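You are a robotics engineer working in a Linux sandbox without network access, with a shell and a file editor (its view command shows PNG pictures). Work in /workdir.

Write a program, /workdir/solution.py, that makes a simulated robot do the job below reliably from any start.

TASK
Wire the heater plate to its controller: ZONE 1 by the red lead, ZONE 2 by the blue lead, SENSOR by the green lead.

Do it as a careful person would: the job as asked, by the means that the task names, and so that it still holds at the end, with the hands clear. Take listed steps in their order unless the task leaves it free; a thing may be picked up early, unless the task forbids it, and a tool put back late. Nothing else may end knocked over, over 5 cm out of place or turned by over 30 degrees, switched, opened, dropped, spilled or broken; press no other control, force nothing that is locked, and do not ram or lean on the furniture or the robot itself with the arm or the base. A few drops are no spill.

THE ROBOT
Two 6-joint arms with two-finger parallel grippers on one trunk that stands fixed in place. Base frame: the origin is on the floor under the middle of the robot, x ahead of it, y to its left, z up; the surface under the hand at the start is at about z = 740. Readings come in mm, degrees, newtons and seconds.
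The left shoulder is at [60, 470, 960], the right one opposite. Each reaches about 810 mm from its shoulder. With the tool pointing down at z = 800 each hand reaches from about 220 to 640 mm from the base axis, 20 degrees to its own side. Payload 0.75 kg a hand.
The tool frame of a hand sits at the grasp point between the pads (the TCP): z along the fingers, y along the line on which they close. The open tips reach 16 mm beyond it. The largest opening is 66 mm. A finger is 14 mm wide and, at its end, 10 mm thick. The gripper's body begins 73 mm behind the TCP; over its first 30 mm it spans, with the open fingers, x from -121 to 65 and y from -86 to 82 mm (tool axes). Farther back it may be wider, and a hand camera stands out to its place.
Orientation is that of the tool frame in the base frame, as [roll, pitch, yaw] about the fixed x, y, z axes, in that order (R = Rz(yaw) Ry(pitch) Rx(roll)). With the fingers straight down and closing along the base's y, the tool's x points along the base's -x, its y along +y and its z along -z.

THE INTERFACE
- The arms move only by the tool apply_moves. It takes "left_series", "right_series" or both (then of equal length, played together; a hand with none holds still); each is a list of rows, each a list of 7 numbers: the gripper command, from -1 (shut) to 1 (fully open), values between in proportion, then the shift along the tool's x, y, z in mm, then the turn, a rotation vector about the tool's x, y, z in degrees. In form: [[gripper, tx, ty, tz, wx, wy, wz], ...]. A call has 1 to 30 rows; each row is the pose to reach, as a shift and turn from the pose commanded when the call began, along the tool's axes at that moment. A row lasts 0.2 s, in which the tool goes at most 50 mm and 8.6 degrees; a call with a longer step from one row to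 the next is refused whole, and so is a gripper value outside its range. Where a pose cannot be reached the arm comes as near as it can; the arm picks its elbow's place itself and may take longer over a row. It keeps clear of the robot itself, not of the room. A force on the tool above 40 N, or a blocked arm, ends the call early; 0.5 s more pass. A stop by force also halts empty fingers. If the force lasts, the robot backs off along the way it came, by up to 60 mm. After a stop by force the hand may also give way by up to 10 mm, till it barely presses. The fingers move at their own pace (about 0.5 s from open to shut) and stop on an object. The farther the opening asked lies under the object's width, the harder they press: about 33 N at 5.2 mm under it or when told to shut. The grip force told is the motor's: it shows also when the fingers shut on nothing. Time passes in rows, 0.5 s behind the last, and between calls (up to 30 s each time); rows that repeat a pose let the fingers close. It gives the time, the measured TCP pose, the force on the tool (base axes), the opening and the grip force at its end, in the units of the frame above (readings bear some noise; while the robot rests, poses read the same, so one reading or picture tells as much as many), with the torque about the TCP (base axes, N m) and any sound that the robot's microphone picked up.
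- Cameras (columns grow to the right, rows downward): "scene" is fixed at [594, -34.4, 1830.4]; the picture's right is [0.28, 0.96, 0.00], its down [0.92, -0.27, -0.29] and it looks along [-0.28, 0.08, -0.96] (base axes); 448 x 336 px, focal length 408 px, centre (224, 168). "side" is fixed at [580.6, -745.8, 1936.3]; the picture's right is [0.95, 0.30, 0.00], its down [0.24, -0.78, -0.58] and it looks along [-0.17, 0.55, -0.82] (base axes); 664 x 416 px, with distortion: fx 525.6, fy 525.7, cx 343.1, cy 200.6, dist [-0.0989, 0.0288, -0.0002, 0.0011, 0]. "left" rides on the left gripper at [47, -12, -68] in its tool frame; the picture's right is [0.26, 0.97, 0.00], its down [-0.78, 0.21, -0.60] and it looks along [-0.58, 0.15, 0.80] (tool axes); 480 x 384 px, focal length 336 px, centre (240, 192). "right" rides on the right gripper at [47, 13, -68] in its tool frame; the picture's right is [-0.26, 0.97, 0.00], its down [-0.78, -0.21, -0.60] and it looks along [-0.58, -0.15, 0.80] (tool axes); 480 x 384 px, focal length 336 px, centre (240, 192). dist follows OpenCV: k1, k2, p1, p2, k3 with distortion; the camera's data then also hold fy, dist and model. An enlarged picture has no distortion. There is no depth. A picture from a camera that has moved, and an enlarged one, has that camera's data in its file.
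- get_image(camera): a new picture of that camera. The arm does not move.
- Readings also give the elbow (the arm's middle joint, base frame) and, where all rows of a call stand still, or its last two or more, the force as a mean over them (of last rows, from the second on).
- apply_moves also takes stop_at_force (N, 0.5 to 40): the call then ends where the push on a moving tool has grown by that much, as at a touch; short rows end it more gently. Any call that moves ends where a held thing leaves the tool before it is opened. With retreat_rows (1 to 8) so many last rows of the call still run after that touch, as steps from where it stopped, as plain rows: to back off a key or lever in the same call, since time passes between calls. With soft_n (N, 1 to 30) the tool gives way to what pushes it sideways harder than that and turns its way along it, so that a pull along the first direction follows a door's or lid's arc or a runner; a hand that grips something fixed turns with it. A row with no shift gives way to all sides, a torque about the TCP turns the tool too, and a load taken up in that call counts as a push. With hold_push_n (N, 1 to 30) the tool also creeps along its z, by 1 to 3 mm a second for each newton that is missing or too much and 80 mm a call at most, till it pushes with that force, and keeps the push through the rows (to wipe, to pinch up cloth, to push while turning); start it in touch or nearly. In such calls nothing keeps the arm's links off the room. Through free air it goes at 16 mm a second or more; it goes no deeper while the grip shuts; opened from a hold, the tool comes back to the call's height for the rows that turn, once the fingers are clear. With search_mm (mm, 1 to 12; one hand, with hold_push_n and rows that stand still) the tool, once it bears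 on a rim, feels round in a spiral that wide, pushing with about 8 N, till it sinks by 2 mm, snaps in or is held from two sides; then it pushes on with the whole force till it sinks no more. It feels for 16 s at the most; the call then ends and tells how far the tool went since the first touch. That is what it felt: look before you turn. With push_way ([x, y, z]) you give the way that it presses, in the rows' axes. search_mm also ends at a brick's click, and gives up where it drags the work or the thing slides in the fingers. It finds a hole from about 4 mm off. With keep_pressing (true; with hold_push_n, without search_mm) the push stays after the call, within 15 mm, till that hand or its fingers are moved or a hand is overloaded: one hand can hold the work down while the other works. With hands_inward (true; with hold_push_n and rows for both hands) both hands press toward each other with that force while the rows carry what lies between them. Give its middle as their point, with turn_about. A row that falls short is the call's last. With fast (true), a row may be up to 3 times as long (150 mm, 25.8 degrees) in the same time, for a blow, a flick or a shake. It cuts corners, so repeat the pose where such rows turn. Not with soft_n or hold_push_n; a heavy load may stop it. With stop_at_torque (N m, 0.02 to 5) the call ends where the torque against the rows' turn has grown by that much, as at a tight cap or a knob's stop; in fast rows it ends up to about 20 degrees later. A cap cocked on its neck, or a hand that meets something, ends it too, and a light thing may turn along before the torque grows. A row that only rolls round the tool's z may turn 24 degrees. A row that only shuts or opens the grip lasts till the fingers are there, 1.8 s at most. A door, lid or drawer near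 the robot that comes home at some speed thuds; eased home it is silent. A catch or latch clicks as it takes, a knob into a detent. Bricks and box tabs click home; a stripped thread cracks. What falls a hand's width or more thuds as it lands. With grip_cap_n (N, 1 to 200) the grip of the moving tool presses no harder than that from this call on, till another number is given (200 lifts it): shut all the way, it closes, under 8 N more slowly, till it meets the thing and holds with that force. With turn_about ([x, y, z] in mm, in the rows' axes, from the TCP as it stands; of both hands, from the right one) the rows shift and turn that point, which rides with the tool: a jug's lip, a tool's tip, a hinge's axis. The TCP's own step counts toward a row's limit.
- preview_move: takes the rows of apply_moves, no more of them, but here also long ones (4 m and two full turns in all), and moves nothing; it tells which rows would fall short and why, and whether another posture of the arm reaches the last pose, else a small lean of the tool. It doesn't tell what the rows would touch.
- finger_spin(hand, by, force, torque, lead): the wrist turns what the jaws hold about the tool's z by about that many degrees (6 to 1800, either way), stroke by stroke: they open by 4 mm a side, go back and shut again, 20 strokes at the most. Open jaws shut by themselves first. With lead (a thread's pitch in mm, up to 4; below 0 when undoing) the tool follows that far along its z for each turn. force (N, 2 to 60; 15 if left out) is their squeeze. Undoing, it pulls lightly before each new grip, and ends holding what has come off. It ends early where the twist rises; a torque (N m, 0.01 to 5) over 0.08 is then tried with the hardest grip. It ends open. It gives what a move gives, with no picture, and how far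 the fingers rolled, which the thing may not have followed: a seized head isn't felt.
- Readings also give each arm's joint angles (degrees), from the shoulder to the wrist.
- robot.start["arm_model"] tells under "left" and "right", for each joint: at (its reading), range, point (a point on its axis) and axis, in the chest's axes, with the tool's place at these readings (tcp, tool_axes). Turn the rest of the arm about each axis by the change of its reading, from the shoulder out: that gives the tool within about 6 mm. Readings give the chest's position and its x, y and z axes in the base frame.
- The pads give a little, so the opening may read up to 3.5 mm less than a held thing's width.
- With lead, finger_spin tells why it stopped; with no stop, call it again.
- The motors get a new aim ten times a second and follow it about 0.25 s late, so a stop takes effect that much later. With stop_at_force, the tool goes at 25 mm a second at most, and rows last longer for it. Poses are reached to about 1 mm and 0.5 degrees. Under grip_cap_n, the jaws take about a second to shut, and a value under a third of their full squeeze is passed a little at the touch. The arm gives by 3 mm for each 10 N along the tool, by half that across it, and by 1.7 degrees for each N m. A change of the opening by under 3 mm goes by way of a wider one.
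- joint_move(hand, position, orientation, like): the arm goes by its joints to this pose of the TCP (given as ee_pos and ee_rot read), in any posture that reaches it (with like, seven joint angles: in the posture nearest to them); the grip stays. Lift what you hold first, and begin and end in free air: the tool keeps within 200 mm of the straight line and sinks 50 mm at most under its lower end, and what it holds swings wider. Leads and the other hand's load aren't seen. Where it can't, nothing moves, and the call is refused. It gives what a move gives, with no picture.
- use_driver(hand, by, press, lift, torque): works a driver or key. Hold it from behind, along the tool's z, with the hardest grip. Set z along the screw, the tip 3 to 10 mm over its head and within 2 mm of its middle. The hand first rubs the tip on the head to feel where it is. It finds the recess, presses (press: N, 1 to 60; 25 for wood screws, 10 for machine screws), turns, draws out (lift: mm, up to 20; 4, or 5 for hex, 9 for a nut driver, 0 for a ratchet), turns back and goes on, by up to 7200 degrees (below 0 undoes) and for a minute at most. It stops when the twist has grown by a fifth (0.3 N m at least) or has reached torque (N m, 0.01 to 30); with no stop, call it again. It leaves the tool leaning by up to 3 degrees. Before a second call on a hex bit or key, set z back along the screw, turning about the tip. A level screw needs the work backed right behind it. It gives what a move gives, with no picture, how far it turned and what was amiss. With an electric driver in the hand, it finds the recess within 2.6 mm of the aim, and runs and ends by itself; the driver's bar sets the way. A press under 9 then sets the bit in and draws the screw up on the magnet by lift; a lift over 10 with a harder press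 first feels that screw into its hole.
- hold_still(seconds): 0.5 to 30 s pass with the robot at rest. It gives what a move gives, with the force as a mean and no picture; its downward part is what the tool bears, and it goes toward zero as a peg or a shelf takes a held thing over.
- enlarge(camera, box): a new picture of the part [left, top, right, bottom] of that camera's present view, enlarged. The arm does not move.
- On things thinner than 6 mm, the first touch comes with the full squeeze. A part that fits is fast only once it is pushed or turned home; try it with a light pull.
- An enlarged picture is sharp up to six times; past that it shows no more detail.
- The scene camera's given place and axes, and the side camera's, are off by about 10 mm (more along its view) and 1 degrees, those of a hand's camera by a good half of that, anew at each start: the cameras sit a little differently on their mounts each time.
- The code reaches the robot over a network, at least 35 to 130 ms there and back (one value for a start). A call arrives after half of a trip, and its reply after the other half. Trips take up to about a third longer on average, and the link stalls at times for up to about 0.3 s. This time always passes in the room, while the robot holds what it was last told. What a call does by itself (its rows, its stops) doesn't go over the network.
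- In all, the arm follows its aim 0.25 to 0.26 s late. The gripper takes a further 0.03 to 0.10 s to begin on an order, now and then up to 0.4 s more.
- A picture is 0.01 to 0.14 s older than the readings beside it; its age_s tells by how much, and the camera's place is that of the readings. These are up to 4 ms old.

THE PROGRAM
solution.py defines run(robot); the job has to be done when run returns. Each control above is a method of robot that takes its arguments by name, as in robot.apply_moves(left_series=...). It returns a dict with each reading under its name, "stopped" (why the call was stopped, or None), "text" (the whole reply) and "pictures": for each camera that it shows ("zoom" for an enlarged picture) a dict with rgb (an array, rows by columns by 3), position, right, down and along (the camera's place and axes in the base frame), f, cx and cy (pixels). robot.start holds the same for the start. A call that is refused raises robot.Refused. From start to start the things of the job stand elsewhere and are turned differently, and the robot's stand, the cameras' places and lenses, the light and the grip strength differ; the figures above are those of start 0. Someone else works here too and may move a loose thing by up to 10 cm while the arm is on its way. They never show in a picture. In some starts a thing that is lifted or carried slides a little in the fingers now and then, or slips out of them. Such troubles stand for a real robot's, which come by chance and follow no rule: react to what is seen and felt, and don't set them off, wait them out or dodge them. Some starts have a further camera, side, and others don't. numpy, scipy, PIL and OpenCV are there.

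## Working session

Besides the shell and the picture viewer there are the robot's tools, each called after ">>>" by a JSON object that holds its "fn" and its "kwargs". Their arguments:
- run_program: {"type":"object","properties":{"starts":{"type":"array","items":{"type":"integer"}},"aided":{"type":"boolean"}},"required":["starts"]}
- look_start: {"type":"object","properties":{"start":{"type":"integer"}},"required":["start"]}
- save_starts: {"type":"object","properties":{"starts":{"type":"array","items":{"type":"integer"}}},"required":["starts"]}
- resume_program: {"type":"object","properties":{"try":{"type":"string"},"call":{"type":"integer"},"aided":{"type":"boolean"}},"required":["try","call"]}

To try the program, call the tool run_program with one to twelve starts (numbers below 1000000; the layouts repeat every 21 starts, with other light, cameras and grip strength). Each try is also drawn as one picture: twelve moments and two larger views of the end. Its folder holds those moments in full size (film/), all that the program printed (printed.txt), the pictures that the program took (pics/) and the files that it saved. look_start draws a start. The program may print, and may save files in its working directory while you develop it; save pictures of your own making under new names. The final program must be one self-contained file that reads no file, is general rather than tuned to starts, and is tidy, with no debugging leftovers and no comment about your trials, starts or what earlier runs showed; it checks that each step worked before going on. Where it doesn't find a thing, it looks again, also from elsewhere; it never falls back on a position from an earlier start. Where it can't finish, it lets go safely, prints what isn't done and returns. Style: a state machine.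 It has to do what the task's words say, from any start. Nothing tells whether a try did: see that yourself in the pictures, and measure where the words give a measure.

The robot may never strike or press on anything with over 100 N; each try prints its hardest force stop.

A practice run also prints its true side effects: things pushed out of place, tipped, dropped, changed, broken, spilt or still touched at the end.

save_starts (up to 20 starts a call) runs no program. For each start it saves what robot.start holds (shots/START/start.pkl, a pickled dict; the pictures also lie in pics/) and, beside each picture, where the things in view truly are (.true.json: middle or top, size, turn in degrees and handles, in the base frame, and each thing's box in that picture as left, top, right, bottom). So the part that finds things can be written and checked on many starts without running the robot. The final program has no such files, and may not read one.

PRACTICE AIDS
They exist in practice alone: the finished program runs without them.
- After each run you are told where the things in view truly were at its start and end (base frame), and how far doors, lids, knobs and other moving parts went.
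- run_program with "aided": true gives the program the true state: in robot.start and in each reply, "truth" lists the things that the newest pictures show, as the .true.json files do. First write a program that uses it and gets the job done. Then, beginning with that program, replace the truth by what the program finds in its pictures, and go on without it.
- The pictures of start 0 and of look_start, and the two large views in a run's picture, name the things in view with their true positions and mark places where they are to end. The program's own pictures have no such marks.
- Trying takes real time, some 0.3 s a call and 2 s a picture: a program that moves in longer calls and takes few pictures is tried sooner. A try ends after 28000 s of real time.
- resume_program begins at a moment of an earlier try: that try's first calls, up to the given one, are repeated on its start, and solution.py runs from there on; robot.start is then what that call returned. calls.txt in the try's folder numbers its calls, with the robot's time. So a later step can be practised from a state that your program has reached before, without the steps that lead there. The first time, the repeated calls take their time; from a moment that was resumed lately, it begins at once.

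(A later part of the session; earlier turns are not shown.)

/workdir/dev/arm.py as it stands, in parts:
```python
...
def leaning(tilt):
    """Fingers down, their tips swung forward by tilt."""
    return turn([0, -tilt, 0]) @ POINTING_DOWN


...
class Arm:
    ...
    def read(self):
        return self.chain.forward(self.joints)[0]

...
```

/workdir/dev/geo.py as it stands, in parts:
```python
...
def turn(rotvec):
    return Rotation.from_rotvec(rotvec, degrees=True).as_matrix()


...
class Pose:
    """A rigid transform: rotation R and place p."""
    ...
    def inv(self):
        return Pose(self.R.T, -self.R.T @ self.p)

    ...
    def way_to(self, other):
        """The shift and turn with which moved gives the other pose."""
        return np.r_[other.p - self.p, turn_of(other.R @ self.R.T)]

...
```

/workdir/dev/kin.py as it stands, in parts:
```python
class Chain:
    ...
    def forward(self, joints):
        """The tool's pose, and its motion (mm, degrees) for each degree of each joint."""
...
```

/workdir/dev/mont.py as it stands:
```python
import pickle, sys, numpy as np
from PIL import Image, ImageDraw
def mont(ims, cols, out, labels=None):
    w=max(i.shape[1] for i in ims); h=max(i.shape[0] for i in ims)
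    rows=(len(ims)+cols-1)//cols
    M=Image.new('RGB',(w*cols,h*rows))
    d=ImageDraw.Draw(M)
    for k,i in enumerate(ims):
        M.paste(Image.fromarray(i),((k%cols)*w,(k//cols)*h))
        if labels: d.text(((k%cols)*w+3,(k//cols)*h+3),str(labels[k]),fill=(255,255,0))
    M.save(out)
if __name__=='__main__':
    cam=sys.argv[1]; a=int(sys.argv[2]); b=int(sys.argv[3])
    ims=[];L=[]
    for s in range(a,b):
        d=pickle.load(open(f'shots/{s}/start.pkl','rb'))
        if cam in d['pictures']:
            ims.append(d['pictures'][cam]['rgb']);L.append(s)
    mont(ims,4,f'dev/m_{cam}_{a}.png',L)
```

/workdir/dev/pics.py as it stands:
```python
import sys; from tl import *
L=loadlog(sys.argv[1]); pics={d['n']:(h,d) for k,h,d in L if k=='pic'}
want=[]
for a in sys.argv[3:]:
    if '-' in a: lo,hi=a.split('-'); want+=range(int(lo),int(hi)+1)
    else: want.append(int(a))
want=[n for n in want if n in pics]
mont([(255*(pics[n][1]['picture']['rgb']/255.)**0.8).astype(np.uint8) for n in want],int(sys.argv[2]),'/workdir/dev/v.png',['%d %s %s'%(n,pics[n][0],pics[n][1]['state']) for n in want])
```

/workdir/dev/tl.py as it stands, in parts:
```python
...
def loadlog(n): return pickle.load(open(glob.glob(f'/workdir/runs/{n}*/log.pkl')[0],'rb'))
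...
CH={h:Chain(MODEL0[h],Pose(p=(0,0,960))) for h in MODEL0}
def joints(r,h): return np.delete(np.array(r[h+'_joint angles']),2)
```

```bash
cd /workdir/dev; python3 -c "
from tl import *
L=loadlog('013')
for r in L[:6]: print(r[0],np.array(r[1]),int(r[2]),r[3][0],r[4])
print(len(L))
import collections
print(collections.Counter(r[4][:260] for r in L).most_common(12))
for r in sorted(L,key=lambda r:-r[3][0][2])[:70]: print(r[0][0],np.array(r[1]).astype(int),int(r[2]),r[3][0].astype(int),r[4][:70])
"
```

```text
left [285 353  51  28] 255 [ 48.78  22.53 141.42 -55.2   34.23 150.95] left hand would fall short: row 2 (row 2: the arm would meet the robot's body; short by 31.0 mm and 0.0 degrees; another posture of the arm reaches the last pose)
left [285 353  51  16] 250 [ 39.98  18.57 142.5  -40.98  24.77 129.24] every row is in reach
left [285 353  51  10] 250 [ 35.31  17.51 142.46 -27.81  21.69 112.32] every row is in reach
left [285 353   0  28] 179 [  41.64   18.71  156.7  -131.79   24.69  172.63] left hand would fall short: row 1, 2 (row 1: the arm would meet the robot's body; short by 6.0 mm and 1.0 degrees; another posture of the arm reaches the last pose)
left [285 353   0  10] 224 [ 31.59  15.41 147.7  -31.89   9.86  62.67] every row is in reach
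left [285 353  51   0] 254 [ 27.49  17.22 141.53   0.13  21.27  78.33] every row is in reach
219
[('every row is in reach', 151), ("right hand would fall short: row 1, 2 (row 1: the arm would meet the robot's body; short by 9.0 mm and 1.0 degrees; another posture of the arm reaches the last pose)", 2), ("left hand would fall short: row 2 (row 2: the arm would meet the robot's body; short by 31.0 mm and 0.0 degrees; another posture of the arm reaches the last pose)", 1), ("left hand would fall short: row 1, 2 (row 1: the arm would meet the robot's body; short by 6.0 mm and 1.0 degrees; another posture of the arm reaches the last pose)", 1), ("left hand would fall short: row 1 (row 1: the arm would meet the robot's body; short by 8.0 mm and 1.0 degrees; another posture of the arm reaches the last pose)", 1), ("left hand would fall short: row 1, 2 (row 1: the arm would meet the robot's body; short by 15.0 mm and 2.0 degrees; another posture of the arm reaches the last pose)", 1), ("left hand would fall short: row 1, 2 (row 1: the arm would meet the robot's body; short by 50.0 mm and 7.0 degrees; no clear posture reaches the last pose from here; it does with the tool turned by [-8.0, 13.0, 0.0] degrees about the base axes)", 1), ("left hand would fall short: row 1, 2 (row 1: the arm would meet the robot's body; short by 54.0 mm and 7.0 degrees; no clear posture reaches the last pose from here; it does with the tool turned by [-4.0, 13.0, -6.0] degrees about the base axes)", 1), ("left hand would fall short: row 1 (row 1: the arm would meet the robot's body; short by 3.0 mm and 0.0 degrees; another posture of the arm reaches the last pose)", 1), ("left hand would fall short: row 1, 2 (row 1: the arm would meet the robot's body; short by 21.0 mm and 4.0 degrees; no clear posture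 reaches the last pose from here; it does with the tool turned by [-8.0, 9.0, -9.0] degrees about the base axes)", 1), ("left hand would fall short: row 1, 2 (row 1: the arm would meet the robot's body; short by 25.0 mm and 3.0 degrees; another posture of the arm reaches the last pose)", 1), ("left hand would fall short: row 1, 2 (row 1: the arm would meet the robot's body; short by 13.0 mm and 2.0 degrees; another posture of the arm reaches the last pose)", 1)]
r [259 506  26  42] 103 [  15   39  171 -150   67  175] right hand would fall short: row 1, 2 (row 1: the arm would meet the r
l [259 506  26  42] 104 [  16   39  171 -150   67  175] left hand would fall short: row 1, 2 (row 1: the arm would meet the ro
r [265 384 -21  32] 123 [  23   23  167 -175   43  175] right hand would fall short: row 1, 2 (row 1: the arm would meet the r
l [265 384 -21  32] 123 [ 23  23 167   1 -43   0] left hand would fall short: row 1, 2 (row 1: the arm would meet the ro
r [268 507  34  37] 124 [  15   27  167 -141   48  175] right hand would fall short: row 1, 2 (row 1: the arm would meet the r
l [268 507  34  37] 124 [  16   27  167 -140   48  175] left hand would fall short: row 1, 2 (row 1: the arm would meet the ro
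l [281 438 -39  41] 145 [-22  29 163 -52 -47 -15] left hand would fall short: row 1, 2 (row 1: the arm would meet the ro
r [281 438 -39  41] 145 [-23  29 163 -52 -47 -15] right hand would fall short: row 1, 2 (row 1: the arm would meet the r
r [272 453  32  35] 148 [  34   23  162 -120   38  175] right hand would fall short: row 1, 2 (row 1: the arm would meet the r
l [272 453  32  35] 148 [  34   23  162 -120   38  175] left hand would fall short: row 1, 2 (row 1: the arm would meet the ro
r [296 346 -24  39] 150 [  29   27  162 -175   49  175] right hand would fall short: row 1, 2 (row 1: the arm would meet the r
l [296 346 -24  39] 151 [ 30  27 162   4 -49   1] left hand would fall short: row 1, 2 (row 1: the arm would meet the ro
l [308 510  22  31] 158 [   0   20  160 -158   32  175] left hand would fall short: row 1, 2 (row 1: the arm would meet the ro
r [308 510  22  31] 158 [   0   20  160 -158   32  175] right hand would fall short: row 1, 2 (row 1: the arm would meet the r
r [278 295 -48  37] 168 [ 31  25 158 -15 -41  -1] right hand would fall short: row 1, 2 (row 1: the arm can't take that 
r [273 430 -33  16] 169 [   2   13  158  126   10 -156] right hand would fall short: row 1, 2 (row 1: the arm would meet the r
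l [273 430 -33  16] 169 [   3   13  158  126   10 -156] left hand would fall short: row 2 (row 2: the arm would meet the robot
l [278 295 -48  37] 169 [ 31  24 158 -15 -41  -1] left hand would fall short: row 1, 2 (row 1: the arm would meet the ro
r [315 383 -21  30] 173 [ 16  19 157  -5 -28   0] right hand would fall short: row 1 (row 1: the arm can't take that pos
l [315 383 -21  30] 174 [ 17  19 157  -4 -28   0] left hand would fall short: row 1, 2 (row 1: the arm can't take that p
r [279 326 -20  27] 176 [  39   18  157 -157   23  175] right hand would fall short: row 2 (row 2: the arm would meet the robo
l [279 326 -20  27] 177 [  39   18  157 -157   23  175] left hand would fall short: row 2 (row 2: the arm would meet the robot
r [254 448  51  41] 178 [ 47  27 156 -85  40 175] right hand would fall short: row 1, 2 (row 1: the arm would meet the r
l [254 448  51  41] 179 [ 47  27 156 -85  40 175] left hand would fall short: row 1, 2 (row 1: the arm would meet the ro
r [285 353   0  28] 179 [  41   18  156 -132   24  172] right hand would fall short: row 1, 2 (row 1: the arm would meet the r
l [285 353   0  28] 179 [  41   18  156 -131   24  172] left hand would fall short: row 1, 2 (row 1: the arm would meet the ro
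r [262 265 -44  33] 182 [ 45  21 156   1 -31   0] right hand would fall short: row 1, 2 (row 1: the arm can't take that 
l [280 515  46  16] 183 [ -1  13 155 -97  11 141] every row is in reach
l [262 265 -44  33] 183 [ 45  21 155   1 -31   0] left hand would fall short: row 1, 2 (row 1: the arm can't take that p
r [280 515  46  16] 183 [ -1  13 155 -97  11 141] every row is in reach
r [299 441 -35  20] 185 [  -3   15  155  118   14 -157] every row is in reach
l [299 441 -35  20] 185 [  -3   15  155  118   14 -157] every row is in reach
l [325 440 -36  34] 185 [ -12   22  155  128   33 -175] left hand would fall short: row 1 (row 1: the arm would meet the robot
r [325 440 -36  34] 185 [-12  22 155 -51 -33   2] right hand would fall short: row 1 (row 1: the arm would meet the robo
r [331 436   5  27] 187 [  13   18  155 -156   21  174] every row is in reach
l [331 436   5  27] 187 [  13   18  155 -156   21  174] every row is in reach
r [343 437  20  41] 188 [  25   27  154 -135   42  175] right hand would fall short: row 1, 2 (row 1: the arm would meet the r
l [343 437  20  41] 188 [  26   27  154 -135   42  175] left hand would fall short: row 1, 2 (row 1: the arm would meet the ro
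r [320 446  25  25] 196 [  18   18  153 -119   19  162] every row is in reach
l [320 446  25  25] 197 [  18   18  153 -119   19  162] every row is in reach
r [357 355 -13  41] 198 [  25   27  153 -168   41  175] right hand would fall short: row 1, 2 (row 1: the arm would meet the r
l [357 355 -13  41] 198 [  25   27  152 -167   41  175] left hand would fall short: row 1, 2 (row 1: the arm would meet the ro
r [303 499  56  44] 199 [ 27  29 152 -98  44 175] right hand would fall short: row 1, 2 (row 1: the arm would meet the r
l [303 499  56  44] 199 [ 27  29 152 -98  44 175] left hand would fall short: row 1, 2 (row 1: the arm would meet the ro
l [274 508   2   5] 200 [-10  12 152   4   9 -12] every row is in reach
r [274 508   2   5] 200 [-11  12 152   4   9 -12] every row is in reach
r [271 415 -40   6] 200 [ 11  13 152  17   9 -45] every row is in reach
l [271 415 -40   6] 201 [ 11  13 152  17   9 -45] every row is in reach
r [276 381 -54  10] 203 [ 16  14 151  50   8 -88] every row is in reach
l [276 381 -54  10] 204 [ 16  14 151  50   8 -87] every row is in reach
r [291 353  10  22] 205 [  39   17  151 -102   17  150] every row is in reach
l [291 353  10  22] 206 [  39   17  151 -101   17  150] every row is in reach
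l [273 502 -62  22] 206 [ -29   17  151   64   25 -153] every row is in reach
r [273 502 -62  22] 206 [ -29   17  151   64   25 -153] right hand would fall short: row 2 (row 2: the arm would meet the robo
r [267 283 -73  26] 210 [  28   19  150  117   20 -160] right hand would fall short: row 2 (row 2: the arm would meet the robo
l [267 283 -73  26] 210 [  28   19  150  117   20 -160] left hand would fall short: row 2 (row 2: the arm would meet the robot
l [307 515 -16  13] 212 [-15  15 150  65   8 -97] every row is in reach
r [278 446 -55   3] 212 [  3  13 150  11  14 -63] every row is in reach
r [307 515 -16  13] 212 [-16  15 150  65   8 -97] every row is in reach
l [278 446 -55   3] 212 [  3  13 150  11  14 -63] every row is in reach
r [296 339 -43  17] 213 [  24   16  150  118    6 -136] every row is in reach
l [296 339 -43  17] 213 [  24   16  149  118    6 -135] every row is in reach
r [288 432  35   5] 218 [ 12  14 148 -18  13  66] every row is in reach
l [288 432  35   5] 219 [ 13  14 148 -18  13  66] every row is in reach
l [294 463 -67  33] 219 [ -25   22  148   73   34 -164] every row is in reach
r [294 463 -67  33] 219 [ -26   22  148   73   34 -164] every row is in reach
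r [339 489  34  22] 219 [   6   18  148 -107   14  145] every row is in reach
l [339 489  34  22] 219 [   6   18  148 -106   14  145] every row is in reach
r [358 295 -38  43] 220 [ 24  28 148 -13 -40   0] right hand would fall short: row 1, 2 (row 1: the arm can't take that 
r [324 343  -3  24] 220 [  33   18  148 -126   14  154] every row is in reach
```

```bash
cd /workdir/dev; python3 -c "
from tl import *
exec(open('arm.py').read())
L=loadlog('013')
out=[]
for name,(x,y,yaw,tilt),st,(q,miss),text in L:
    if name!='left': continue
    T=Pose(turn([0,0,yaw])@leaning(tilt),(x,y,750))
    c=CH['left']
    bad2='row 2' in text[:45] or '1, 2' in text[:45]
    w=T(c.wrist); cam=T((65,0,-80))
    out.append((np.hypot(w[0]-60,w[1]-470),w,cam,q,bad2,'body' in text,tilt,yaw,text[27:110]))
for o in sorted(out,key=lambda o:o[0]): print(int(o[0]),o[1].astype(int),o[2].astype(int),o[3].astype(int),'BAD' if o[4] else '   ',int(o[6]),int(o[7]),o[8])
"
```

```text
81 [138 447 897] [168 461 764] [  16   39  171 -150   67  175] BAD 42 26  row 1, 2 (row 1: the arm would meet the robot's body; short by 96.0 mm and 12.0 de
112 [168 438 908] [185 450 773] [  16   27  167 -140   48  175] BAD 37 34  row 1, 2 (row 1: the arm would meet the robot's body; short by 72.0 mm and 9.0 deg
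115 [165 423 918] [174 420 782] [ 23  23 167   1 -43   0] BAD 32 -21  row 1, 2 (row 1: the arm would meet the robot's body; short by 54.0 mm and 7.0 deg
132 [181 522 900] [204 503 767] [-22  29 163 -52 -47 -15] BAD 41 -39  row 1, 2 (row 1: the arm would meet the robot's body; short by 82.0 mm and 11.0 de
139 [180 400 903] [204 389 769] [ 30  27 162   4 -49   1] BAD 39 -24  row 1, 2 (row 1: the arm would meet the robot's body; short by 41.0 mm and 6.0 deg
140 [175 390 912] [188 399 777] [  34   23  162 -120   38  175] BAD 35 32  row 1, 2 (row 1: the arm would meet the robot's body; short by 50.0 mm and 7.0 deg
153 [212 471 920] [218 473 784] [   0   20  160 -158   32  175] BAD 31 22  row 1, 2 (row 1: the arm would meet the robot's body; short by 25.0 mm and 3.0 deg
160 [196 386 907] [211 370 773] [ 31  24 158 -15 -41  -1] BAD 37 -48  row 1, 2 (row 1: the arm would meet the robot's body; short by 21.0 mm and 4.0 deg
167 [227 461 941] [203 477 808] [   3   13  158  126   10 -156] BAD 16 -33  row 2 (row 2: the arm would meet the robot's body; short by 103.0 mm and 0.0 degre
168 [173 345 900] [191 369 767] [ 47  27 156 -85  40 175] BAD 41 51  row 1, 2 (row 1: the arm would meet the robot's body; short by 30.0 mm and 6.0 deg
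169 [221 420 922] [226 419 786] [ 17  19 157  -4 -28   0] BAD 30 -21  row 1, 2 (row 1: the arm can't take that pose from this posture; short by 17.0 mm 
173 [192 359 926] [190 359 790] [  39   18  157 -157   23  175] BAD 27 -20  row 2 (row 2: the arm would meet the robot's body; short by 76.0 mm and 0.0 degree
175 [191 353 926] [190 353 790] [  41   18  156 -131   24  172] BAD 28 0  row 1, 2 (row 1: the arm would meet the robot's body; short by 6.0 mm and 1.0 degr
177 [183 342 916] [191 334 780] [ 45  21 155   1 -31   0] BAD 33 -44  row 1, 2 (row 1: the arm can't take that pose from this posture; short by 29.0 mm 
178 [220 391 900] [248 402 767] [  26   27  154 -135   42  175] BAD 41 20  row 1, 2 (row 1: the arm would meet the robot's body; short by 15.0 mm and 2.0 deg
179 [235 508 914] [246 499 778] [ -12   22  155  128   33 -175]     34 -36  row 1 (row 1: the arm would meet the robot's body; short by 3.0 mm and 0.0 degrees
181 [241 475 941] [221 454 808] [ -1  13 155 -97  11 141]     16 46 
183 [242 482 937] [227 493 802] [  -3   15  155  118   14 -157]     20 -35 
184 [239 427 927] [236 427 790] [  13   18  155 -156   21  174]     27 5 
187 [226 384 893] [246 414 762] [ 27  29 152 -98  44 175] BAD 44 56  row 1, 2 (row 1: the arm would meet the robot's body; short by 22.0 mm and 4.0 deg
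188 [229 387 900] [258 380 767] [  25   27  152 -167   41  175] BAD 41 -13  row 1, 2 (row 1: the arm would meet the robot's body; short by 5.0 mm and 1.0 degr
193 [244 408 930] [237 405 794] [  18   18  153 -119   19  162]     25 25 
199 [256 507 948] [202 505 823] [-10  12 152   4   9 -12]     5 2 
199 [255 428 948] [215 462 822] [ 11  13 152  17   9 -45]     6 -40 
202 [254 412 946] [230 446 816] [ 16  14 151  50   8 -87]     10 -54 
203 [216 339 934] [202 337 799] [  39   17  151 -101   17  150]     22 10 
204 [237 571 933] [231 582 798] [ -29   17  151   64   25 -153]     22 -62 
207 [241 369 928] [240 373 791] [  28   19  150  117   20 -160] BAD 26 -73  row 2 (row 2: the arm would meet the robot's body; short by 40.0 mm and 0.0 degree
210 [250 380 895] [277 359 763] [ 25  28 148 -13 -40   0] BAD 43 -38  row 1, 2 (row 1: the arm can't take that pose from this posture; short by 67.0 mm 
211 [263 528 944] [229 539 812] [-15  15 150  65   8 -97]     13 -16 
211 [252 381 940] [233 398 806] [  24   16  149  118    6 -135]     17 -43 
211 [271 457 949] [239 504 825] [  3  13 150  11  14 -63]     3 -55 
214 [252 563 917] [256 554 781] [ -25   22  148   73   34 -164]     33 -67 
214 [200 307 897] [231 297 765] [  48   28  147 -147   38  175] BAD 42 -18  row 1, 2 (row 1: the arm would meet the robot's body; short by 13.0 mm and 2.0 deg
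217 [276 446 934] [264 438 799] [   6   18  148 -106   14  145]     22 34 
218 [272 420 948] [229 389 823] [ 13  14 148 -18  13  66]     5 35 
218 [242 348 931] [232 349 796] [  33   18  148 -125   14  154]     24 -3 
222 [219 314 929] [214 318 793] [ 44  19 147  19 -13  -9]     25 -33 
223 [246 346 949] [187 354 826] [ 33  14 147  -4  15  30]     2 -7 
223 [250 353 946] [207 353 817] [ 31  15 147 -31   9  62]     10 0 
224 [250 351 948] [199 338 822] [ 31  15 147 -17  14  62]     5 13 
225 [248 346 948] [216 387 822] [ 33  15 147   8  12 -27]     5 -51 
226 [286 455 940] [273 479 806] [   3   17  146   66   16 -122]     17 -61 
228 [288 476 949] [233 491 825] [ -1  15 146   4  14 -20]     3 -14 
228 [282 416 901] [300 394 768] [  13   27  145  134   35 -172]     40 -52 
230 [250 340 919] [258 338 783] [  34   22  145 -151   21  169]     31 -15 
231 [245 331 945] [222 363 815] [ 36  16 146  27   7 -44]     11 -53 
231 [291 464 948] [288 513 820] [   1   15  146   23   19 -106]     7 -86 
237 [297 454 948] [287 502 820] [  3  16 144  23  18 -96]     7 -78 
239 [295 423 941] [273 405 808] [ 11  17 144 -60  14 110]     16 40 
240 [298 499 937] [297 519 802] [  -6   19  144   50   26 -139]     20 -85 
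240 [210 281 932] [204 290 796] [ 51  20 143 -11  -8   7] BAD 24 -55  row 2 (row 2: the arm would meet the robot's body; short by 90.0 mm and 0.0 degree
241 [214 284 897] [246 274 764] [  50   29  142 -141   35  172] BAD 42 -18  row 1, 2 (row 1: the arm would meet the robot's body; short by 11.0 mm and 2.0 deg
241 [284 380 903] [298 403 769] [ 21  27 142 -87  39 164]     39 58 
245 [264 334 915] [277 335 780] [  33   24  142 -128   24  161]     33 1 
248 [307 453 945] [269 442 815] [  3  17 142 -25   9  44]     11 16 
248 [250 310 942] [231 287 808] [ 39  18 142 -40  24 129]     16 51 
248 [263 326 946] [235 292 817] [ 35  17 142 -27  21 112]     10 51 
251 [215 271 938] [193 268 804] [ 51  19 141 -63  18 120]     19 7 
252 [226 280 926] [225 279 790] [ 48  22 141 -55  34 150] BAD 28 51  row 2 (row 2: the arm would meet the robot's body; short by 31.0 mm and 0.0 degree
253 [195 255 898] [215 279 766] [ 57  29 140 -61  46 165] BAD 41 50  row 1, 2 (row 1: the arm would meet the robot's body; short by 16.0 mm and 4.0 deg
253 [312 442 935] [296 447 800] [  6  20 141 -48  -5  39]     21 -16 
253 [285 353 949] [244 302 830] [ 27  17 141   0  21  78]     0 51 
254 [300 388 911] [303 405 776] [ 18  26 140 -63  40 159]     35 81 
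256 [300 380 949] [239 380 828] [ 20  17 140  -1  20  21]     1 0 
256 [316 479 949] [263 513 828] [ -1  17 140   1  20 -36]     0 -33 
257 [292 358 946] [275 398 817] [ 25  18 140  26  15 -66]     10 -67 
258 [267 623 896] [282 593 764] [ -36   29  139   68   45 -164]     42 -64 
261 [277 324 909] [293 311 774] [ 33  27 138  -8 -23   3]     37 -39 
261 [248 288 944] [245 251 813] [ 43  19 139 -19  30 146] BAD 12 84  row 2 (row 2: the arm would meet the robot's body; short by 20.0 mm and 0.0 degree
262 [274 318 934] [261 323 798] [  35   21  139 -119    6  131]     22 -21 
266 [223 260 893] [260 258 762] [  51   30  137 -119   37  165]     44 -2  row 1 (row 1: the arm would meet the robot's body; short by 8.0 mm and 1.0 degrees
269 [194 236 929] [189 240 793] [  59   23  137 -124    9  142] BAD 25 -41  row 2 (row 2: the arm would meet the robot's body; short by 97.0 mm and 0.0 degree
270 [288 325 935] [280 339 800] [  32   21  137   85    9 -110]     21 -58 
272 [245 271 937] [229 261 802] [ 46  21 137 -52  25 125]     20 29 
274 [276 302 914] [278 316 779] [ 37  26 136 -42  45 159]     34 83 
277 [332 517 948] [332 567 821] [  -9   19  136   16   25 -114]     7 -89 
279 [299 324 901] [309 351 768] [ 31  29 134 -63  45 158]     40 69 
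281 [312 345 900] [327 319 767] [  26   30  134  131   29 -162]     41 -60 
283 [336 406 944] [302 395 813] [ 12  21 135 -27  14  57]     12 18 
284 [212 229 939] [198 248 804] [ 57  22 134 -24   4  30] BAD 18 -51  row 2 (row 2: the arm would meet the robot's body; short by 81.0 mm and 0.0 degree
285 [332 383 945] [310 351 814] [ 17  21 134 -30  23 100]     12 54 
290 [350 459 949] [338 397 828] [  2  20 133  -2  25  83]     1 78 
290 [306 315 947] [291 358 818] [ 32  21 133  17  18 -54]     9 -70 
290 [335 376 895] [343 342 763] [  18   31  132  104   36 -157]     43 -76 
291 [315 329 925] [315 328 788] [  28   25  133  117   11 -138]     28 -51 
291 [257 255 916] [263 244 780] [ 47  27 132 -27 -15  16]     33 -59  row 1 (row 1: the arm can't take that pose from this posture; short by 15.0 mm and
293 [353 486 944] [319 470 813] [ -3  21 133 -19  14  42]     12 26 
293 [327 347 915] [335 358 779] [ 24  27 132 -73  34 144]     34 52 
295 [348 409 949] [317 464 828] [ 11  21 132   1  25 -50]     1 -60 
295 [337 572 935] [329 586 800] [ -20   23  132   47   29 -126]     21 -62 
296 [355 455 937] [345 473 803] [   2   23  132   52   21 -107]     19 -61 
297 [351 412 945] [314 407 814] [ 11  22 132 -16  14  33]     12 7 
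298 [264 252 939] [251 232 805] [ 46  23 131 -32  34 134]     18 58 
298 [350 401 936] [344 385 801] [ 13  24 131 -47  29 123]     21 67 
299 [286 273 931] [278 279 796] [ 40  25 131 -98   3 106]     24 -32 
301 [345 374 949] [333 433 827] [ 18  21 131   4  25 -63]     2 -78 
302 [338 351 944] [310 375 813] [ 23  22 131  15  14 -32]     12 -40 
303 [306 293 936] [304 274 801] [ 35  24 130 -28  39 144]     20 83 
303 [277 257 949] [233 291 824] [ 44  22 130  -1  22   7]     4 -38 
305 [191 194 925] [192 194 788] [ 64  26 130 -73  25 128] BAD 28 -4  row 2 (row 2: the arm would meet the robot's body; short by 66.0 mm and 0.0 degree
307 [356 389 949] [297 368 828] [ 15  22 130  -1  26  36]     1 19 
311 [280 250 938] [263 264 804] [ 44  24 129 -11   7  15]     18 -40 
312 [338 329 940] [328 353 806] [ 26  24 128  40  17 -77]     17 -66 
312 [283 251 947] [243 224 820] [ 44  23 128 -17  27  94]     8 34 
314 [252 221 945] [252 182 815] [ 52  23 128 -11  37 151] BAD 11 89  row 2 (row 2: the arm would meet the robot's body; short by 14.0 mm and 0.0 degree
315 [323 296 925] [322 296 789] [ 33  27 127 -53  36 135]     28 55 
319 [181 174 930] [175 170 793] [ 67  27 127 -43  38 136] BAD 25 31  row 1, 2 (row 1: the arm would meet the robot's body; short by 4.0 mm and 1.0 degr
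320 [334 304 895] [344 270 763] [  31   33  125  115   30 -152]     43 -73 
```

```bash
cd /workdir/dev; cat > t16.py <<'EOF'
from tl import *
for f in ('arm','world','plan'): exec(compile(open(f'{f}.py').read(),f,'exec'))
L=loadlog('013')
out=[]
for name,(x,y,yaw,tilt),st,(q,miss),text in L:
    if name!='left': continue
    T=Pose(turn([0,0,yaw])@leaning(tilt),(x,y,750))
    c=CH['left']
    bad2='row 2' in text[:45] or '1, 2' in text[:45]
    pts=T(HAND_BODY); k=pts[:,0].argmin()
    if abs(q[3])<110 and q[4]>8: out.append((pts[k,0],pts[k],q,bad2,tilt,yaw,text[27:120]))
for o in sorted(out,key=lambda o:o[0])[:26]: print(o[1].astype(int),o[2].astype(int),'BAD' if o[3] else '   ',int(o[4]),int(o[5]),o[6])
L=loadlog('012')
A=[];b=[];last=None
for k,h,d in L:
    if k!='move': continue
    if d['stopped']: last=None; continue
    J=CH[h].forward(d['q'])[1].copy(); J[3:]=np.radians(J[3:])   # mm/deg, rad/deg
    M=np.linalg.inv(J.T)[:3]*(d['aims'][-1]-d['q'])
    if last and last[0]==h and d['state']=='push' and last[3]=='push': A.append(M-last[1]); b.append(np.array(d['F'])-last[2])
    last=(h,M,np.array(d['F']),d['state'])
A=np.concatenate(A);b=np.concatenate(b)
K=np.linalg.lstsq(A,b,rcond=None)[0]; print(len(b),'K N*mm/deg/deg',K,'Nm/rad',K*57.3*57.3/1000,'res',np.std(A@K-b), np.sqrt(np.diag(np.linalg.inv(A.T@A)))*np.std(A@K-b))
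EOF
python3 t16.py
```

```text
[133 346 879] [ 47  27 156 -85  40 175] BAD 41 51  row 1, 2 (row 1: the arm would meet the robot's body; short by 30.0 mm and 6.0 degrees; no c
[139 186 916] [ 67  27 127 -43  38 136] BAD 25 31  row 1, 2 (row 1: the arm would meet the robot's body; short by 4.0 mm and 1.0 degrees; no cl
[155 257 877] [ 57  29 140 -61  46 165] BAD 41 50  row 1, 2 (row 1: the arm would meet the robot's body; short by 16.0 mm and 4.0 degrees; no c
[161 164 909] [ 64  26 130 -73  25 128] BAD 28 -4  row 2 (row 2: the arm would meet the robot's body; short by 66.0 mm and 0.0 degrees; another
[162 296 842] [ 43  19 139 -19  30 146] BAD 12 84  row 2 (row 2: the arm would meet the robot's body; short by 20.0 mm and 0.0 degrees; no clea
[166 220 843] [ 52  23 128 -11  37 151] BAD 11 89  row 2 (row 2: the arm would meet the robot's body; short by 14.0 mm and 0.0 degrees; no clea
[170 514 833] [ -29   17  151   64   25 -153]     22 -62 
[174 302 847] [ 33  15 147   8  12 -27]     5 -51 
[176 355 827] [ 48  22 141 -55  34 150] BAD 28 51  row 2 (row 2: the arm would meet the robot's body; short by 31.0 mm and 0.0 degrees; another
[181 299 928] [ 51  19 141 -63  18 120]     19 7 
[181 366 922] [  39   17  151 -101   17  150]     22 10 
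[183 365 843] [ 16  14 151  50   8 -87]     10 -54 
[183 328 836] [ 33  14 147  -4  15  30]     2 -7 
[184 539 839] [ -1  13 155 -97  11 141]     16 46 
[184 476 806] [ 27  29 152 -98  44 175] BAD 44 56  row 1, 2 (row 1: the arm would meet the robot's body; short by 22.0 mm and 4.0 degrees; anot
[186 498 821] [ -25   22  148   73   34 -164]     33 -67 
[187 369 840] [ 39  18 142 -40  24 129]     16 51 
[191 370 847] [ 11  13 152  17   9 -45]     6 -40 
[191 421 848] [  3  13 150  11  14 -63]     3 -55 
[192 364 832] [ 31  15 147 -17  14  62]     5 13 
[193 376 844] [ 35  17 142 -27  21 112]     10 51 
[195 349 820] [ 37  26 136 -42  45 159]     34 83 
[196 305 837] [ 46  23 131 -32  34 134]     18 58 
[199 531 833] [-10  12 152   4   9 -12]     5 2 
[203 283 926] [ 46  21 137 -52  25 125]     20 29 
[204 390 850] [ 27  17 141   0  21  78]     0 51 
153 K N*mm/deg/deg [-58.87 -41.67 -29.35   9.62  37.25   4.46] Nm/rad [-193.29 -136.81  -96.38   31.58  122.31   14.63] res 4.333885322579214 [19.    3.95  5.27  5.96  6.88  5.27]
```

```bash
cd /workdir/dev; cat > t17.py <<'EOF'
from tl import *
T=[]
for n in ('007','008','009','010','011'):
    try: L=loadlog(n)
    except Exception as e: print(n,e); continue
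    for e in L:
        if e[0]!='move' or not isinstance(e[2],dict) or e[1]+'_ft_torque' not in e[2]: continue
        h,r=e[1],e[2]
        J=CH[h].forward(joints(r,h))[1].copy(); J[:3]*=57.3/1000
        w=np.r_[r[h+'_wrist_force'],r[h+'_ft_torque']]
        T.append(J.T@w)
        if n=='011': print(n,h[0],T[-1],w[:3],(r['stopped'] or '')[:20])
T=np.array(T); print(len(T)); print(np.percentile(np.abs(T),[25,50,75,90],axis=0))
EOF
python3 t17.py | tail -70
```

```text
009 list index out of range
44
[[0.42 1.13 2.35 0.25 0.33 0.02]
 [0.75 1.8  2.67 0.32 0.77 0.04]
 [0.98 2.64 4.36 0.48 2.62 0.05]
 [1.15 2.99 4.74 0.59 2.86 0.07]]
```

```bash
cd /workdir/dev; sed -i "s/if n=='011': print/if 1: print/" t17.py; python3 t17.py | head -50; ls ../runs/011_start0 ../runs/010_start0; tail -c 2500 ../runs/011_start0/printed.txt
```

```text
007 l [-0.2  -2.04 -2.42 -0.61 -0.05  0.04] [ 2.1 -2.1  5.6] 
007 l [ 0.59 -2.25 -2.35 -0.28 -0.55  0.03] [ 1.9 -4.1  4.2] 
007 l [ 0.46 -2.46 -2.5  -0.36 -0.56  0.05] [ 2.7 -4.   4.1] 
007 l [ 0.23 -1.34 -0.21  0.05  0.5   0.06] [-1.6  0.2  3.8] 
007 l [-1.09  0.71  4.15  0.61  2.74  0.05] [-8.8  9.3  4.3] 
007 l [ 0.8  -2.98 -2.33 -0.28 -0.32  0.05] [ 1.3 -3.6  5.4] 
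007 l [-0.08  3.74  2.68  0.63  0.1  -0.02] [-2.   2.1 -7.7] 
007 l [-0.79  0.77  4.23  0.49  2.36 -0.03] [-9.5 11.4  2.8] 
007 l [-0.87  1.1   4.47  0.23  2.59 -0.05] [-10.1  11.3   2.2] 
007 l [-0.56  1.39  4.69  0.3   2.77 -0.04] [-11.3  11.    1.9] 
007 l [-0.59  1.16  4.09  0.32  2.63  0.03] [-10.1   9.6   2.1] 
007 r [ 0.15 -2.18 -2.42 -0.56 -0.33  0.04] [1.5 3.4 4.9] 
007 r [ 0.76 -2.68 -2.31 -0.16 -0.62 -0.02] [2.6 4.9 4.4] 
007 r [ 0.48 -2.71 -2.62 -0.29 -0.76  0.07] [4.  5.  3.8] 
007 r [ 0.96 -2.34 -2.08 -0.05 -0.55  0.01] [2.2 4.4 3.4] 
007 r [ 0.97 -3.   -2.73 -0.26 -0.75  0.  ] [3.5 5.4 4.1] 
007 r [ 0.18 -2.52 -1.21 -0.23  0.32  0.04] [0.1 0.9 5.1] 
007 r [-0.12  4.2   2.67  0.61  0.03  0.01] [-2.3 -2.4 -7.9] 
007 r [-1.12  0.93  4.48  0.38  2.46  0.  ] [-11.2 -11.    2.4] 
007 r [-0.81  1.14  4.65  0.46  2.61  0.09] [-12.6 -10.6   2.3] 
007 r [-0.9   0.56  3.97  0.22  2.62  0.03] [-11.7  -9.8   3.2] 
007 r [-0.62  1.74  5.4   0.33  3.17 -0.05] [-15.3 -11.7   1.9] 
008 l [-0.06 -1.86 -2.23 -0.54 -0.12  0.04] [ 1.7 -2.1  5. ] 
008 l [ 0.57 -1.71 -1.71 -0.15 -0.31  0.04] [ 1.  -3.2  3.4] 
008 l [ 0.74 -2.43 -2.3  -0.25 -0.44  0.06] [ 1.7 -4.   4.3] 
008 l [-0.94  0.53  3.9   0.6   2.62  0.05] [-8.5  8.8  4.2] 
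008 l [ 0.31 -1.93 -1.13 -0.2   0.03  0.03] [ 0.1 -1.1  4. ] 
008 l [-1.36  0.58  3.63  0.47  2.45  0.09] [-7.1  8.7  4. ] 
008 l [ 0.08  3.4   2.47  0.58  0.06 -0.06] [-2.1  1.9 -7. ] 
008 l [ 1.09 -1.04 -3.   -0.41 -1.92 -0.09] [ 5.3 -6.5 -0.8] stopped in row 2 (le
008 l [-1.14  1.11  4.72  0.57  2.73  0.01] [-10.5  12.5   2.7] 
008 l [-0.75  0.22  3.72  0.31  2.67 -0.02] [-10.   10.3   4. ] 
008 l [-1.09  1.38  4.56  0.46  2.61 -0.04] [-10.5  11.8   1.8] 
008 r [ 0.   -1.63 -2.1  -0.48 -0.29  0.06] [1.8 3.4 3.7] 
008 r [ 1.29 -2.7  -2.47 -0.12 -0.78 -0.05] [2.5 6.1 4.3] 
008 r [ 0.75 -2.79 -2.63 -0.22 -0.77  0.1 ] [3.4 5.2 3.9] 
008 r [ 0.68 -2.62 -2.44 -0.26 -0.68  0.07] [3.3 4.7 3.6] 
008 r [ 0.52 -2.78 -2.23 -0.35 -0.41 -0.03] [2.8 3.7 4.3] 
008 r [-1.46  1.32  4.74  0.47  3.67  0.04] [-11.6 -12.    4.4] 
008 r [-0.18  4.03  2.59  0.57  0.05 -0.  ] [-2.3 -2.6 -7.5] 
008 r [-1.22  0.79  4.32  0.29  2.4  -0.02] [-10.7 -11.1   2.5] 
008 r [-1.16  1.43  5.05  0.31  2.9  -0.01] [-12.8 -11.7   2.1] 
008 r [-1.    1.53  5.02  0.23  3.04 -0.05] [-13.3 -11.3   2.1] 
008 r [-0.75  1.92  5.58  0.31  3.31  0.  ] [-15.4 -11.9   1.7] 
009 list index out of range
44
[[0.42 1.13 2.35 0.25 0.33 0.02]
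 [0.75 1.8  2.67 0.32 0.77 0.04]
 [0.98 2.64 4.36 0.48 2.62 0.05]
 [1.15 2.99 4.74 0.59 2.86 0.07]]
../runs/010_start0:
calls.txt
film
film.png
log.pkl
pics
printed.txt
solution.py

../runs/011_start0:
calls.txt
film
film.png
log.pkl
pics
printed.txt
solution.py
[ 50.4  42.2  65.8  76.7 -51.5  21.5] None
[  50.4   42.7   65.    77.1  -52.3 -159. ] None
[ 50.4  42.7  65.1  76.8 -52.3 -23.9] None
```

```bash
cd /workdir/dev; cat > t18.py <<'EOF'
from tl import *
L=loadlog(sys.argv[1]); last=None
for k,h,d in L:
    if k!='move': continue
    if d['state']=='push' and not d['stopped']:
        T,J=CH[h].forward(d['q']); J=J.copy(); J[:3]*=57.3/1000
        A=CH[h].forward(d['aims'][-1])[0]; w=T.way_to(A)
        print(h[0],np.array(d['F']),'tau',J[:3].T@d['F'],'aim-q',d['aims'][-1]-d['q'],'cart',w.round(1))
    elif last=='push': print()
    last=d['state']
EOF
python3 t18.py 012 | head -48
```

```text
r [-12.3 -10.3   3.4] tau [0.29 1.   5.04 0.36 2.71 0.  ] aim-q [-0.42  0.64 -0.53 -0.8  -0.11 -0.02] cart [ 5.  -2.3 -2.7 -0.4 -0.4  0.1]
r [-19.3 -11.5   7.8] tau [ 2.29 -0.25  5.95  0.79  3.37  0.  ] aim-q [-0.76  0.68 -0.99 -1.42 -0.67  0.18] cart [11.1 -1.7  0.1  0.  -1.3  0.1]
r [-26.4 -17.1   6.5] tau [2.61 2.02 9.72 1.09 5.12 0.  ] aim-q [-1.01  0.38 -1.04 -1.64 -1.12 -0.04] cart [14.6 -1.6  3.6  0.4 -2.   0.3]
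r [-27.8 -16.7   9.4] tau [3.28 0.67 9.14 1.17 5.04 0.  ] aim-q [-1.26  0.64 -1.3  -1.56 -0.86 -0.25] cart [16.2 -3.5  2.3  0.2 -1.8  0.1]
r [-32.8 -18.8   8.2] tau [ 4.24  2.25 11.39  1.51  6.01  0.  ] aim-q [-1.5   0.11 -1.26 -1.69 -1.29 -0.46] cart [19.7 -3.3  7.5  0.7 -2.6  0.2]
r [-28.5 -16.4  -3.4] tau [ 3.67  7.47 12.97  1.53  5.83  0.  ] aim-q [-1.74 -1.19 -1.63 -1.61 -1.42 -0.56] cart [25.8 -0.5 21.9  2.  -3.8  0. ]

r [ 6.4  5.9 -1.5] tau [ 0.04 -0.79 -2.85 -0.16 -1.54 -0.  ] aim-q [0.  0.  0.  0.  0.1 0. ] cart [-0.2 -0.3 -0.1 -0.1  0.1 -0. ]
r [ 9.6  9.4 -6.9] tau [ 0.25  1.19 -3.15 -0.13 -2.08 -0.  ] aim-q [ 0.37 -1.42  0.36 -1.09 -0.18  1.25] cart [ 0.9  3.2 11.5  0.8 -1.2 -0.1]

r [-14.  -10.2   3.2] tau [0.91 1.22 5.35 0.33 3.16 0.  ] aim-q [-0.29  1.21 -0.75 -0.2   0.22  0.08] cart [ 2.4 -2.1 -7.5 -0.6  0.4 -0.3]
r [-16.3 -11.    5.1] tau [1.37 0.6  5.58 0.45 3.5  0.  ] aim-q [-0.29  1.21 -0.82 -0.85  0.07  0.05] cart [ 4.2 -2.6 -6.9 -0.8 -0.1  0.1]
r [-19.3 -12.9   6.9] tau [1.66 0.22 6.29 0.53 4.11 0.  ] aim-q [-0.42  1.28 -0.85 -0.94 -0.28  0.23] cart [ 5.9 -2.8 -7.2 -0.6 -0.4 -0.1]
r [-20.3 -14.3   9.3] tau [ 1.4  -0.77  6.16  0.47  4.33  0.  ] aim-q [-0.44  1.16 -0.8  -0.63 -0.93 -0.38] cart [ 7.1 -0.9 -5.9 -0.1 -0.8  0.3]
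r [1.8 1.1 2.5] tau [-0.19 -1.69 -1.49 -0.08 -0.51 -0.  ] aim-q [0.  0.  0.1 0.  0.  0. ] cart [-0.5 -0.4 -0.5 -0.1  0.1  0. ]

l [-12.5   5.4   4.4] tau [-0.13 -0.07  3.95  0.43  1.56  0.  ] aim-q [-0.3   1.09 -0.5  -1.05 -0.74  0.62] cart [ 3.   0.2 -5.8 -0.  -0.1 -0.3]
l [-15.4   6.7   5.7] tau [-0.22 -0.21  4.79  0.51  1.97  0.  ] aim-q [-0.21  0.92 -0.46 -1.26 -0.63  0.82] cart [ 3.  -0.1 -4.5  0.  -0.2 -0.3]
l [-22.4   8.4   7.2] tau [0.3  0.19 7.07 0.81 2.73 0.  ] aim-q [-0.33  0.85 -0.6  -2.52 -0.94  1.75] cart [ 6.1 -0.  -2.1 -0.  -0.9 -0.5]
l [-27.1   9.1   8.8] tau [0.87 0.13 8.34 1.   3.15 0.  ] aim-q [-0.56  0.88 -0.86 -2.57 -1.03  1.58] cart [ 8.5  0.8 -1.  -0.1 -1.2 -0.5]
l [-30.3   9.8   9.5] tau [1.16 0.28 9.34 1.14 3.52 0.  ] aim-q [-0.78  1.01 -1.12 -2.64 -1.13  1.52] cart [10.6  1.9 -0.7 -0.1 -1.4 -0.4]
l [-36.   10.4  11.4] tau [ 1.95  0.21 10.84  1.38  4.04  0.  ] aim-q [-0.9   1.04 -1.28 -3.   -1.31  1.67] cart [12.5  2.1  0.2 -0.2 -1.7 -0.5]
l [-35.4  10.5  10.5] tau [ 1.74  0.61 10.91  1.37  4.11  0.  ] aim-q [-0.91  0.88 -1.25 -2.87 -1.39  1.12] cart [12.8  2.   1.5 -0.1 -1.8 -0.9]
l [-33.4   8.2  12.1] tau [ 2.41 -0.67  9.32  1.25  3.54  0.  ] aim-q [-0.93  1.02 -1.52 -2.74 -1.36  0.78] cart [14.   1.6  1.6  0.  -1.9 -1. ]
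l [ 0.8 -1.2  0.3] tau [ 0.42 -0.36 -0.58 -0.02 -0.29 -0.  ] aim-q [ 0.1  0.   0.3 -1.4 -0.2  1.6] cart [-0.4  0.3 -0.5  0.  -0.3  0.2]

l [-13.    7.6   3.6] tau [-0.32  0.57  4.44  0.39  2.46  0.  ] aim-q [ 0.04  1.1  -0.38 -1.41 -0.66  1.43] cart [ 2.4 -0.2 -6.7  0.2 -0.4  0.1]
l [-18.7   9.2   6. ] tau [0.32 0.21 5.73 0.65 3.24 0.  ] aim-q [-0.16  0.87 -0.02 -1.45 -1.25  1.05] cart [ 3.   0.8 -6.   0.1 -0.7 -0.2]
l [-22.3  11.    8.5] tau [ 0.34 -0.5   6.39  0.71  3.83  0.  ] aim-q [-0.28  1.03 -0.13 -1.3  -1.62  0.48] cart [ 4.3  0.6 -6.7 -0.  -0.8 -0.7]
l [-23.6  10.3  10.2] tau [ 1.   -1.29  6.13  0.8   3.78  0.  ] aim-q [-0.5   1.29 -0.75 -0.76 -1.38  0.  ] cart [ 6.7  0.8 -6.5 -0.2 -0.7 -0.4]
l [-23.7  10.8   8.2] tau [ 0.73 -0.18  6.82  0.83  3.96  0.  ] aim-q [-0.42  1.25 -0.77 -0.52 -1.14 -0.07] cart [ 5.8  0.4 -6.4 -0.2 -0.5 -0.4]
l [-4.2  2.8  1. ] tau [-0.3   0.29  1.52  0.1   0.87  0.  ] aim-q [ 0.1  0.   0.1 -0.5 -0.1  0.8] cart [-0.1 -0.2 -0.1 -0.  -0.2  0.3]

r [-10.3 -10.1   5.6] tau [ 0.92 -0.89  2.9   0.38  1.28  0.  ] aim-q [-0.41  0.63 -0.83  0.31 -0.46 -0.54] cart [ 4.4  1.2 -1.4  0.4 -0.1  0.1]
r [-15.1 -14.8   6.3] tau [ 1.38 -0.15  4.89  0.64  2.02  0.  ] aim-q [-0.77  0.35 -0.93 -0.47 -0.58 -0.28] cart [ 9.1  0.2  2.9  0.6 -0.8  0.1]
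r [-18.4 -19.    4.7] tau [1.35 1.73 7.22 0.88 2.86 0.  ] aim-q [-1.05  0.25 -1.04 -1.2  -0.51  0.21] cart [12.8 -1.2  5.1  0.6 -1.2 -0.2]
r [-21.2 -18.   11.1] tau [ 3.09 -2.01  5.23  0.8   2.2   0.  ] aim-q [-1.42  0.8  -1.25 -0.63 -0.43 -0.7 ] cart [15.  -4.4  0.   0.1 -0.9 -0.3]
r [-23.9 -19.9   8.7] tau [3.68 0.04 7.11 1.06 2.68 0.  ] aim-q [-1.69  0.7  -1.28 -0.56 -0.45 -0.3 ] cart [17.4 -5.9  1.2  0.4 -0.8 -0.9]
r [-24.2 -14.8   9.9] tau [ 5.83 -1.41  5.29  1.06  1.64  0.  ] aim-q [-2.05  0.51 -1.61 -0.48 -0.45 -1.21] cart [21.9 -6.4  5.3  0.4 -1.4 -0.6]

r [ 2.5  5.4 -0.4] tau [ 0.89 -0.82 -1.85 -0.11 -0.94 -0.  ] aim-q [0.  0.  0.  0.1 0.  0. ] cart [-0.1  0.  -0.1  0.   0.1 -0.1]
r [ 8.1 12.4 -8.2] tau [ 0.9   2.24 -2.36 -0.17 -1.63 -0.  ] aim-q [ 0.36 -1.59  0.29 -0.73  0.    1.11] cart [-0.5  4.9 15.4  1.4 -0.8 -0. ]

r [ -7.6 -10.    3.2] tau [-0.32  0.21  3.15  0.23  1.57  0.  ] aim-q [-0.11  0.98 -0.67 -0.53  0.41  0.8 ] cart [ 2.1 -1.4 -6.6 -0.4  0.2 -0.6]
r [-11.4 -11.7   4.3] tau [0.8  0.15 3.97 0.4  1.81 0.  ] aim-q [-0.37  1.08 -0.79 -0.67  0.28  0.83] cart [ 4.6 -2.4 -6.6 -0.4  0.1 -0.8]
r [-13.1 -14.5   5.9] tau [ 0.45 -0.27  4.48  0.4   2.23  0.  ] aim-q [-0.34  1.09 -0.72 -1.37  0.02  1.21] cart [ 4.8 -2.  -6.4 -0.3 -0.3 -0.5]
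r [-19.6 -21.2   8.2] tau [ 0.86 -0.07  6.78  0.62  3.33  0.  ] aim-q [-0.5   1.09 -0.86 -1.49 -0.74  0.9 ] cart [ 6.8 -0.2 -4.5  0.2 -0.7 -0. ]
r [-19.8 -20.2  11.4] tau [ 1.33 -2.16  5.39  0.54  2.89  0.  ] aim-q [-0.67  1.31 -1.3  -0.71 -0.58  0.2 ] cart [ 8.5 -0.1 -4.7  0.3 -0.5 -0.1]Exception ignored on flushing sys.stdout:
BrokenPipeError: [Errno 32] Broken pipe
```

```bash
cd /workdir/dev; cat mont.py; ls ../shots/3 ../shots/3/pics; python3 pics.py 012 3 0-5; cat rect.py | head -44
```

```text
import pickle, sys, numpy as np
from PIL import Image, ImageDraw
def mont(ims, cols, out, labels=None):
    w=max(i.shape[1] for i in ims); h=max(i.shape[0] for i in ims)
    rows=(len(ims)+cols-1)//cols
    M=Image.new('RGB',(w*cols,h*rows))
    d=ImageDraw.Draw(M)
    for k,i in enumerate(ims):
        M.paste(Image.fromarray(i),((k%cols)*w,(k//cols)*h))
        if labels: d.text(((k%cols)*w+3,(k//cols)*h+3),str(labels[k]),fill=(255,255,0))
    M.save(out)
if __name__=='__main__':
    cam=sys.argv[1]; a=int(sys.argv[2]); b=int(sys.argv[3])
    ims=[];L=[]
    for s in range(a,b):
        d=pickle.load(open(f'shots/{s}/start.pkl','rb'))
        if cam in d['pictures']:
            ims.append(d['pictures'][cam]['rgb']);L.append(s)
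    mont(ims,4,f'dev/m_{cam}_{a}.png',L)
../shots/3:
pics
start.pkl

../shots/3/pics:
000_left.json
000_left.png
000_left.true.json
000_right.json
000_right.png
000_right.true.json
000_scene.json
000_scene.png
000_scene.true.json
000_side.json
000_side.png
000_side.true.json
import cv2, numpy as np, json
from scipy.optimize import least_squares
from scipy.ndimage import map_coordinates, gaussian_filter
d='runs/004_start0/pics/'
def edge_line(g,a,b,t0=0.05,t1=0.95,w=3):
    a=np.array(a,float);b=np.array(b,float);u=(b-a)/np.linalg.norm(b-a);n=np.array([-u[1],u[0]])
    P=[]
    for t in np.linspace(t0,t1,60):
        s=np.arange(-w,w+.01,.1); q=a+(b-a)*t+s[:,None]*n
        v=np.stack([map_coordinates(g[...,c],[q[:,1],q[:,0]],order=3) for c in range(3)],1); dv=np.linalg.norm(np.gradient(v,axis=0),axis=1); P.append(q[np.argmax(dv)])
    l=cv2.fitLine(np.array(P,np.float32),cv2.DIST_HUBER,0.3,.01,.01).ravel()
    return np.cross([l[2],l[3],1],[l[2]+l[0],l[3]+l[1],1])
def inter(a,b): c=np.cross(a,b); return c[:2]/c[2]
K=np.array([[336.1,0,239.5],[0,336.1,191.5],[0,0,1]])
im=cv2.imread(d+'003_left.png').astype(float)
B=edge_line(im,(98,45),(324,98),.05,.4); B=edge_line(im,(98,45),(324,98)); L=edge_line(im,(324,98),(305,235)); T=edge_line(im,(305,234),(76,196),w=2); R=edge_line(im,(98,45),(76,150),0.05,.4)
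c=np.array([inter(B,L),inter(B,R),inter(T,R),inter(T,L)]);print(c)
obj=np.array([[-100,0,0],[100,0,0],[100,130,0],[-100,130,0]],float)
ok,rv,tv=cv2.solvePnP(obj,c,K,None,flags=cv2.SOLVEPNP_IPPE); rv,tv=cv2.solvePnPRefineLM(obj,c,K,None,rv,tv)
print(cv2.projectPoints(obj,rv,tv,K,None)[0][:,0]-c)
def rect(im,rv,tv,K,x0,x1,y0,y1,s=6):
    X,Y=np.meshgrid(np.arange(x0,x1,1/s),np.arange(y1,y0,-1/s))
    q=cv2.projectPoints(np.c_[X.ravel(),Y.ravel(),0*X.ravel()],rv,tv,K,None)[0].reshape(*X.shape,2).astype(np.float32)
    o=cv2.remap(im,q[...,0],q[...,1],cv2.INTER_CUBIC).clip(0,255).astype(np.uint8)
    for x in range(x0,x1,10): cv2.line(o,((x-x0)*s,0),((x-x0)*s,8),(0,255,255)); cv2.putText(o,str(x),((x-x0)*s,20),0,.35,(0,255,255))
    for y in range(y0,y1,10): cv2.line(o,(0,(y1-y)*s),(8,(y1-y)*s),(0,255,255)); cv2.putText(o,str(y),(10,(y1-y)*s),0,.35,(0,255,255))
    return o
o1=rect(im,rv,tv,K,-110,110,-10,140,4)
Rm=cv2.Rodrigues(rv)[0]; print('cam in face',-Rm.T@tv.ravel())
j=json.load(open(d+'004_zoom.json'));Kz=np.array([[j['f'],0,j['cx']-.5],[0,j['f'],j['cy']-.5],[0,0,1]])
o1z=rect(cv2.imread(d+'004_zoom.png').astype(float),rv,tv,Kz,-110,110,-10,140,4)
im=cv2.imread(d+'011_right.png').astype(float)
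B=edge_line(im,(59,35),(170,2)); L=edge_line(im,(59,35),(88,166)); T=edge_line(im,(88,166),(446,73),w=2); R=edge_line(im,(446,73),(427,5))
c=np.array([inter(B,L),inter(B,R),inter(T,R),inter(T,L)]);print(c)
def res(p):
    obj=np.array([[p[6],0,0],[-p[6],0,0],[-p[6],82,0],[p[6],82,0]],float)
    return (cv2.projectPoints(obj,p[:3],p[3:6],K,None)[0][:,0]-c).ravel()
obj=np.array([[95,0,0],[-95,0,0],[-95,82,0],[95,82,0]],float)
ok,rv,tv=cv2.solvePnP(obj,c,K,None,flags=cv2.SOLVEPNP_IPPE)
s=least_squares(res,np.r_[rv.ravel(),tv.ravel(),95]);print(s.x,s.fun)
o2=rect(im,s.x[:3],s.x[3:6],K,-110,110,-10,90,4)
Rm=cv2.Rodrigues(s.x[:3])[0]; print('cam in face',-Rm.T@s.x[3:6])
o=np.zeros((1000,1760,3),np.uint8);o[:600,:880]=o1;o[:600,880:]=o1z;o[600:,:880]=o2
cv2.imwrite('dev/v.png',o)
```

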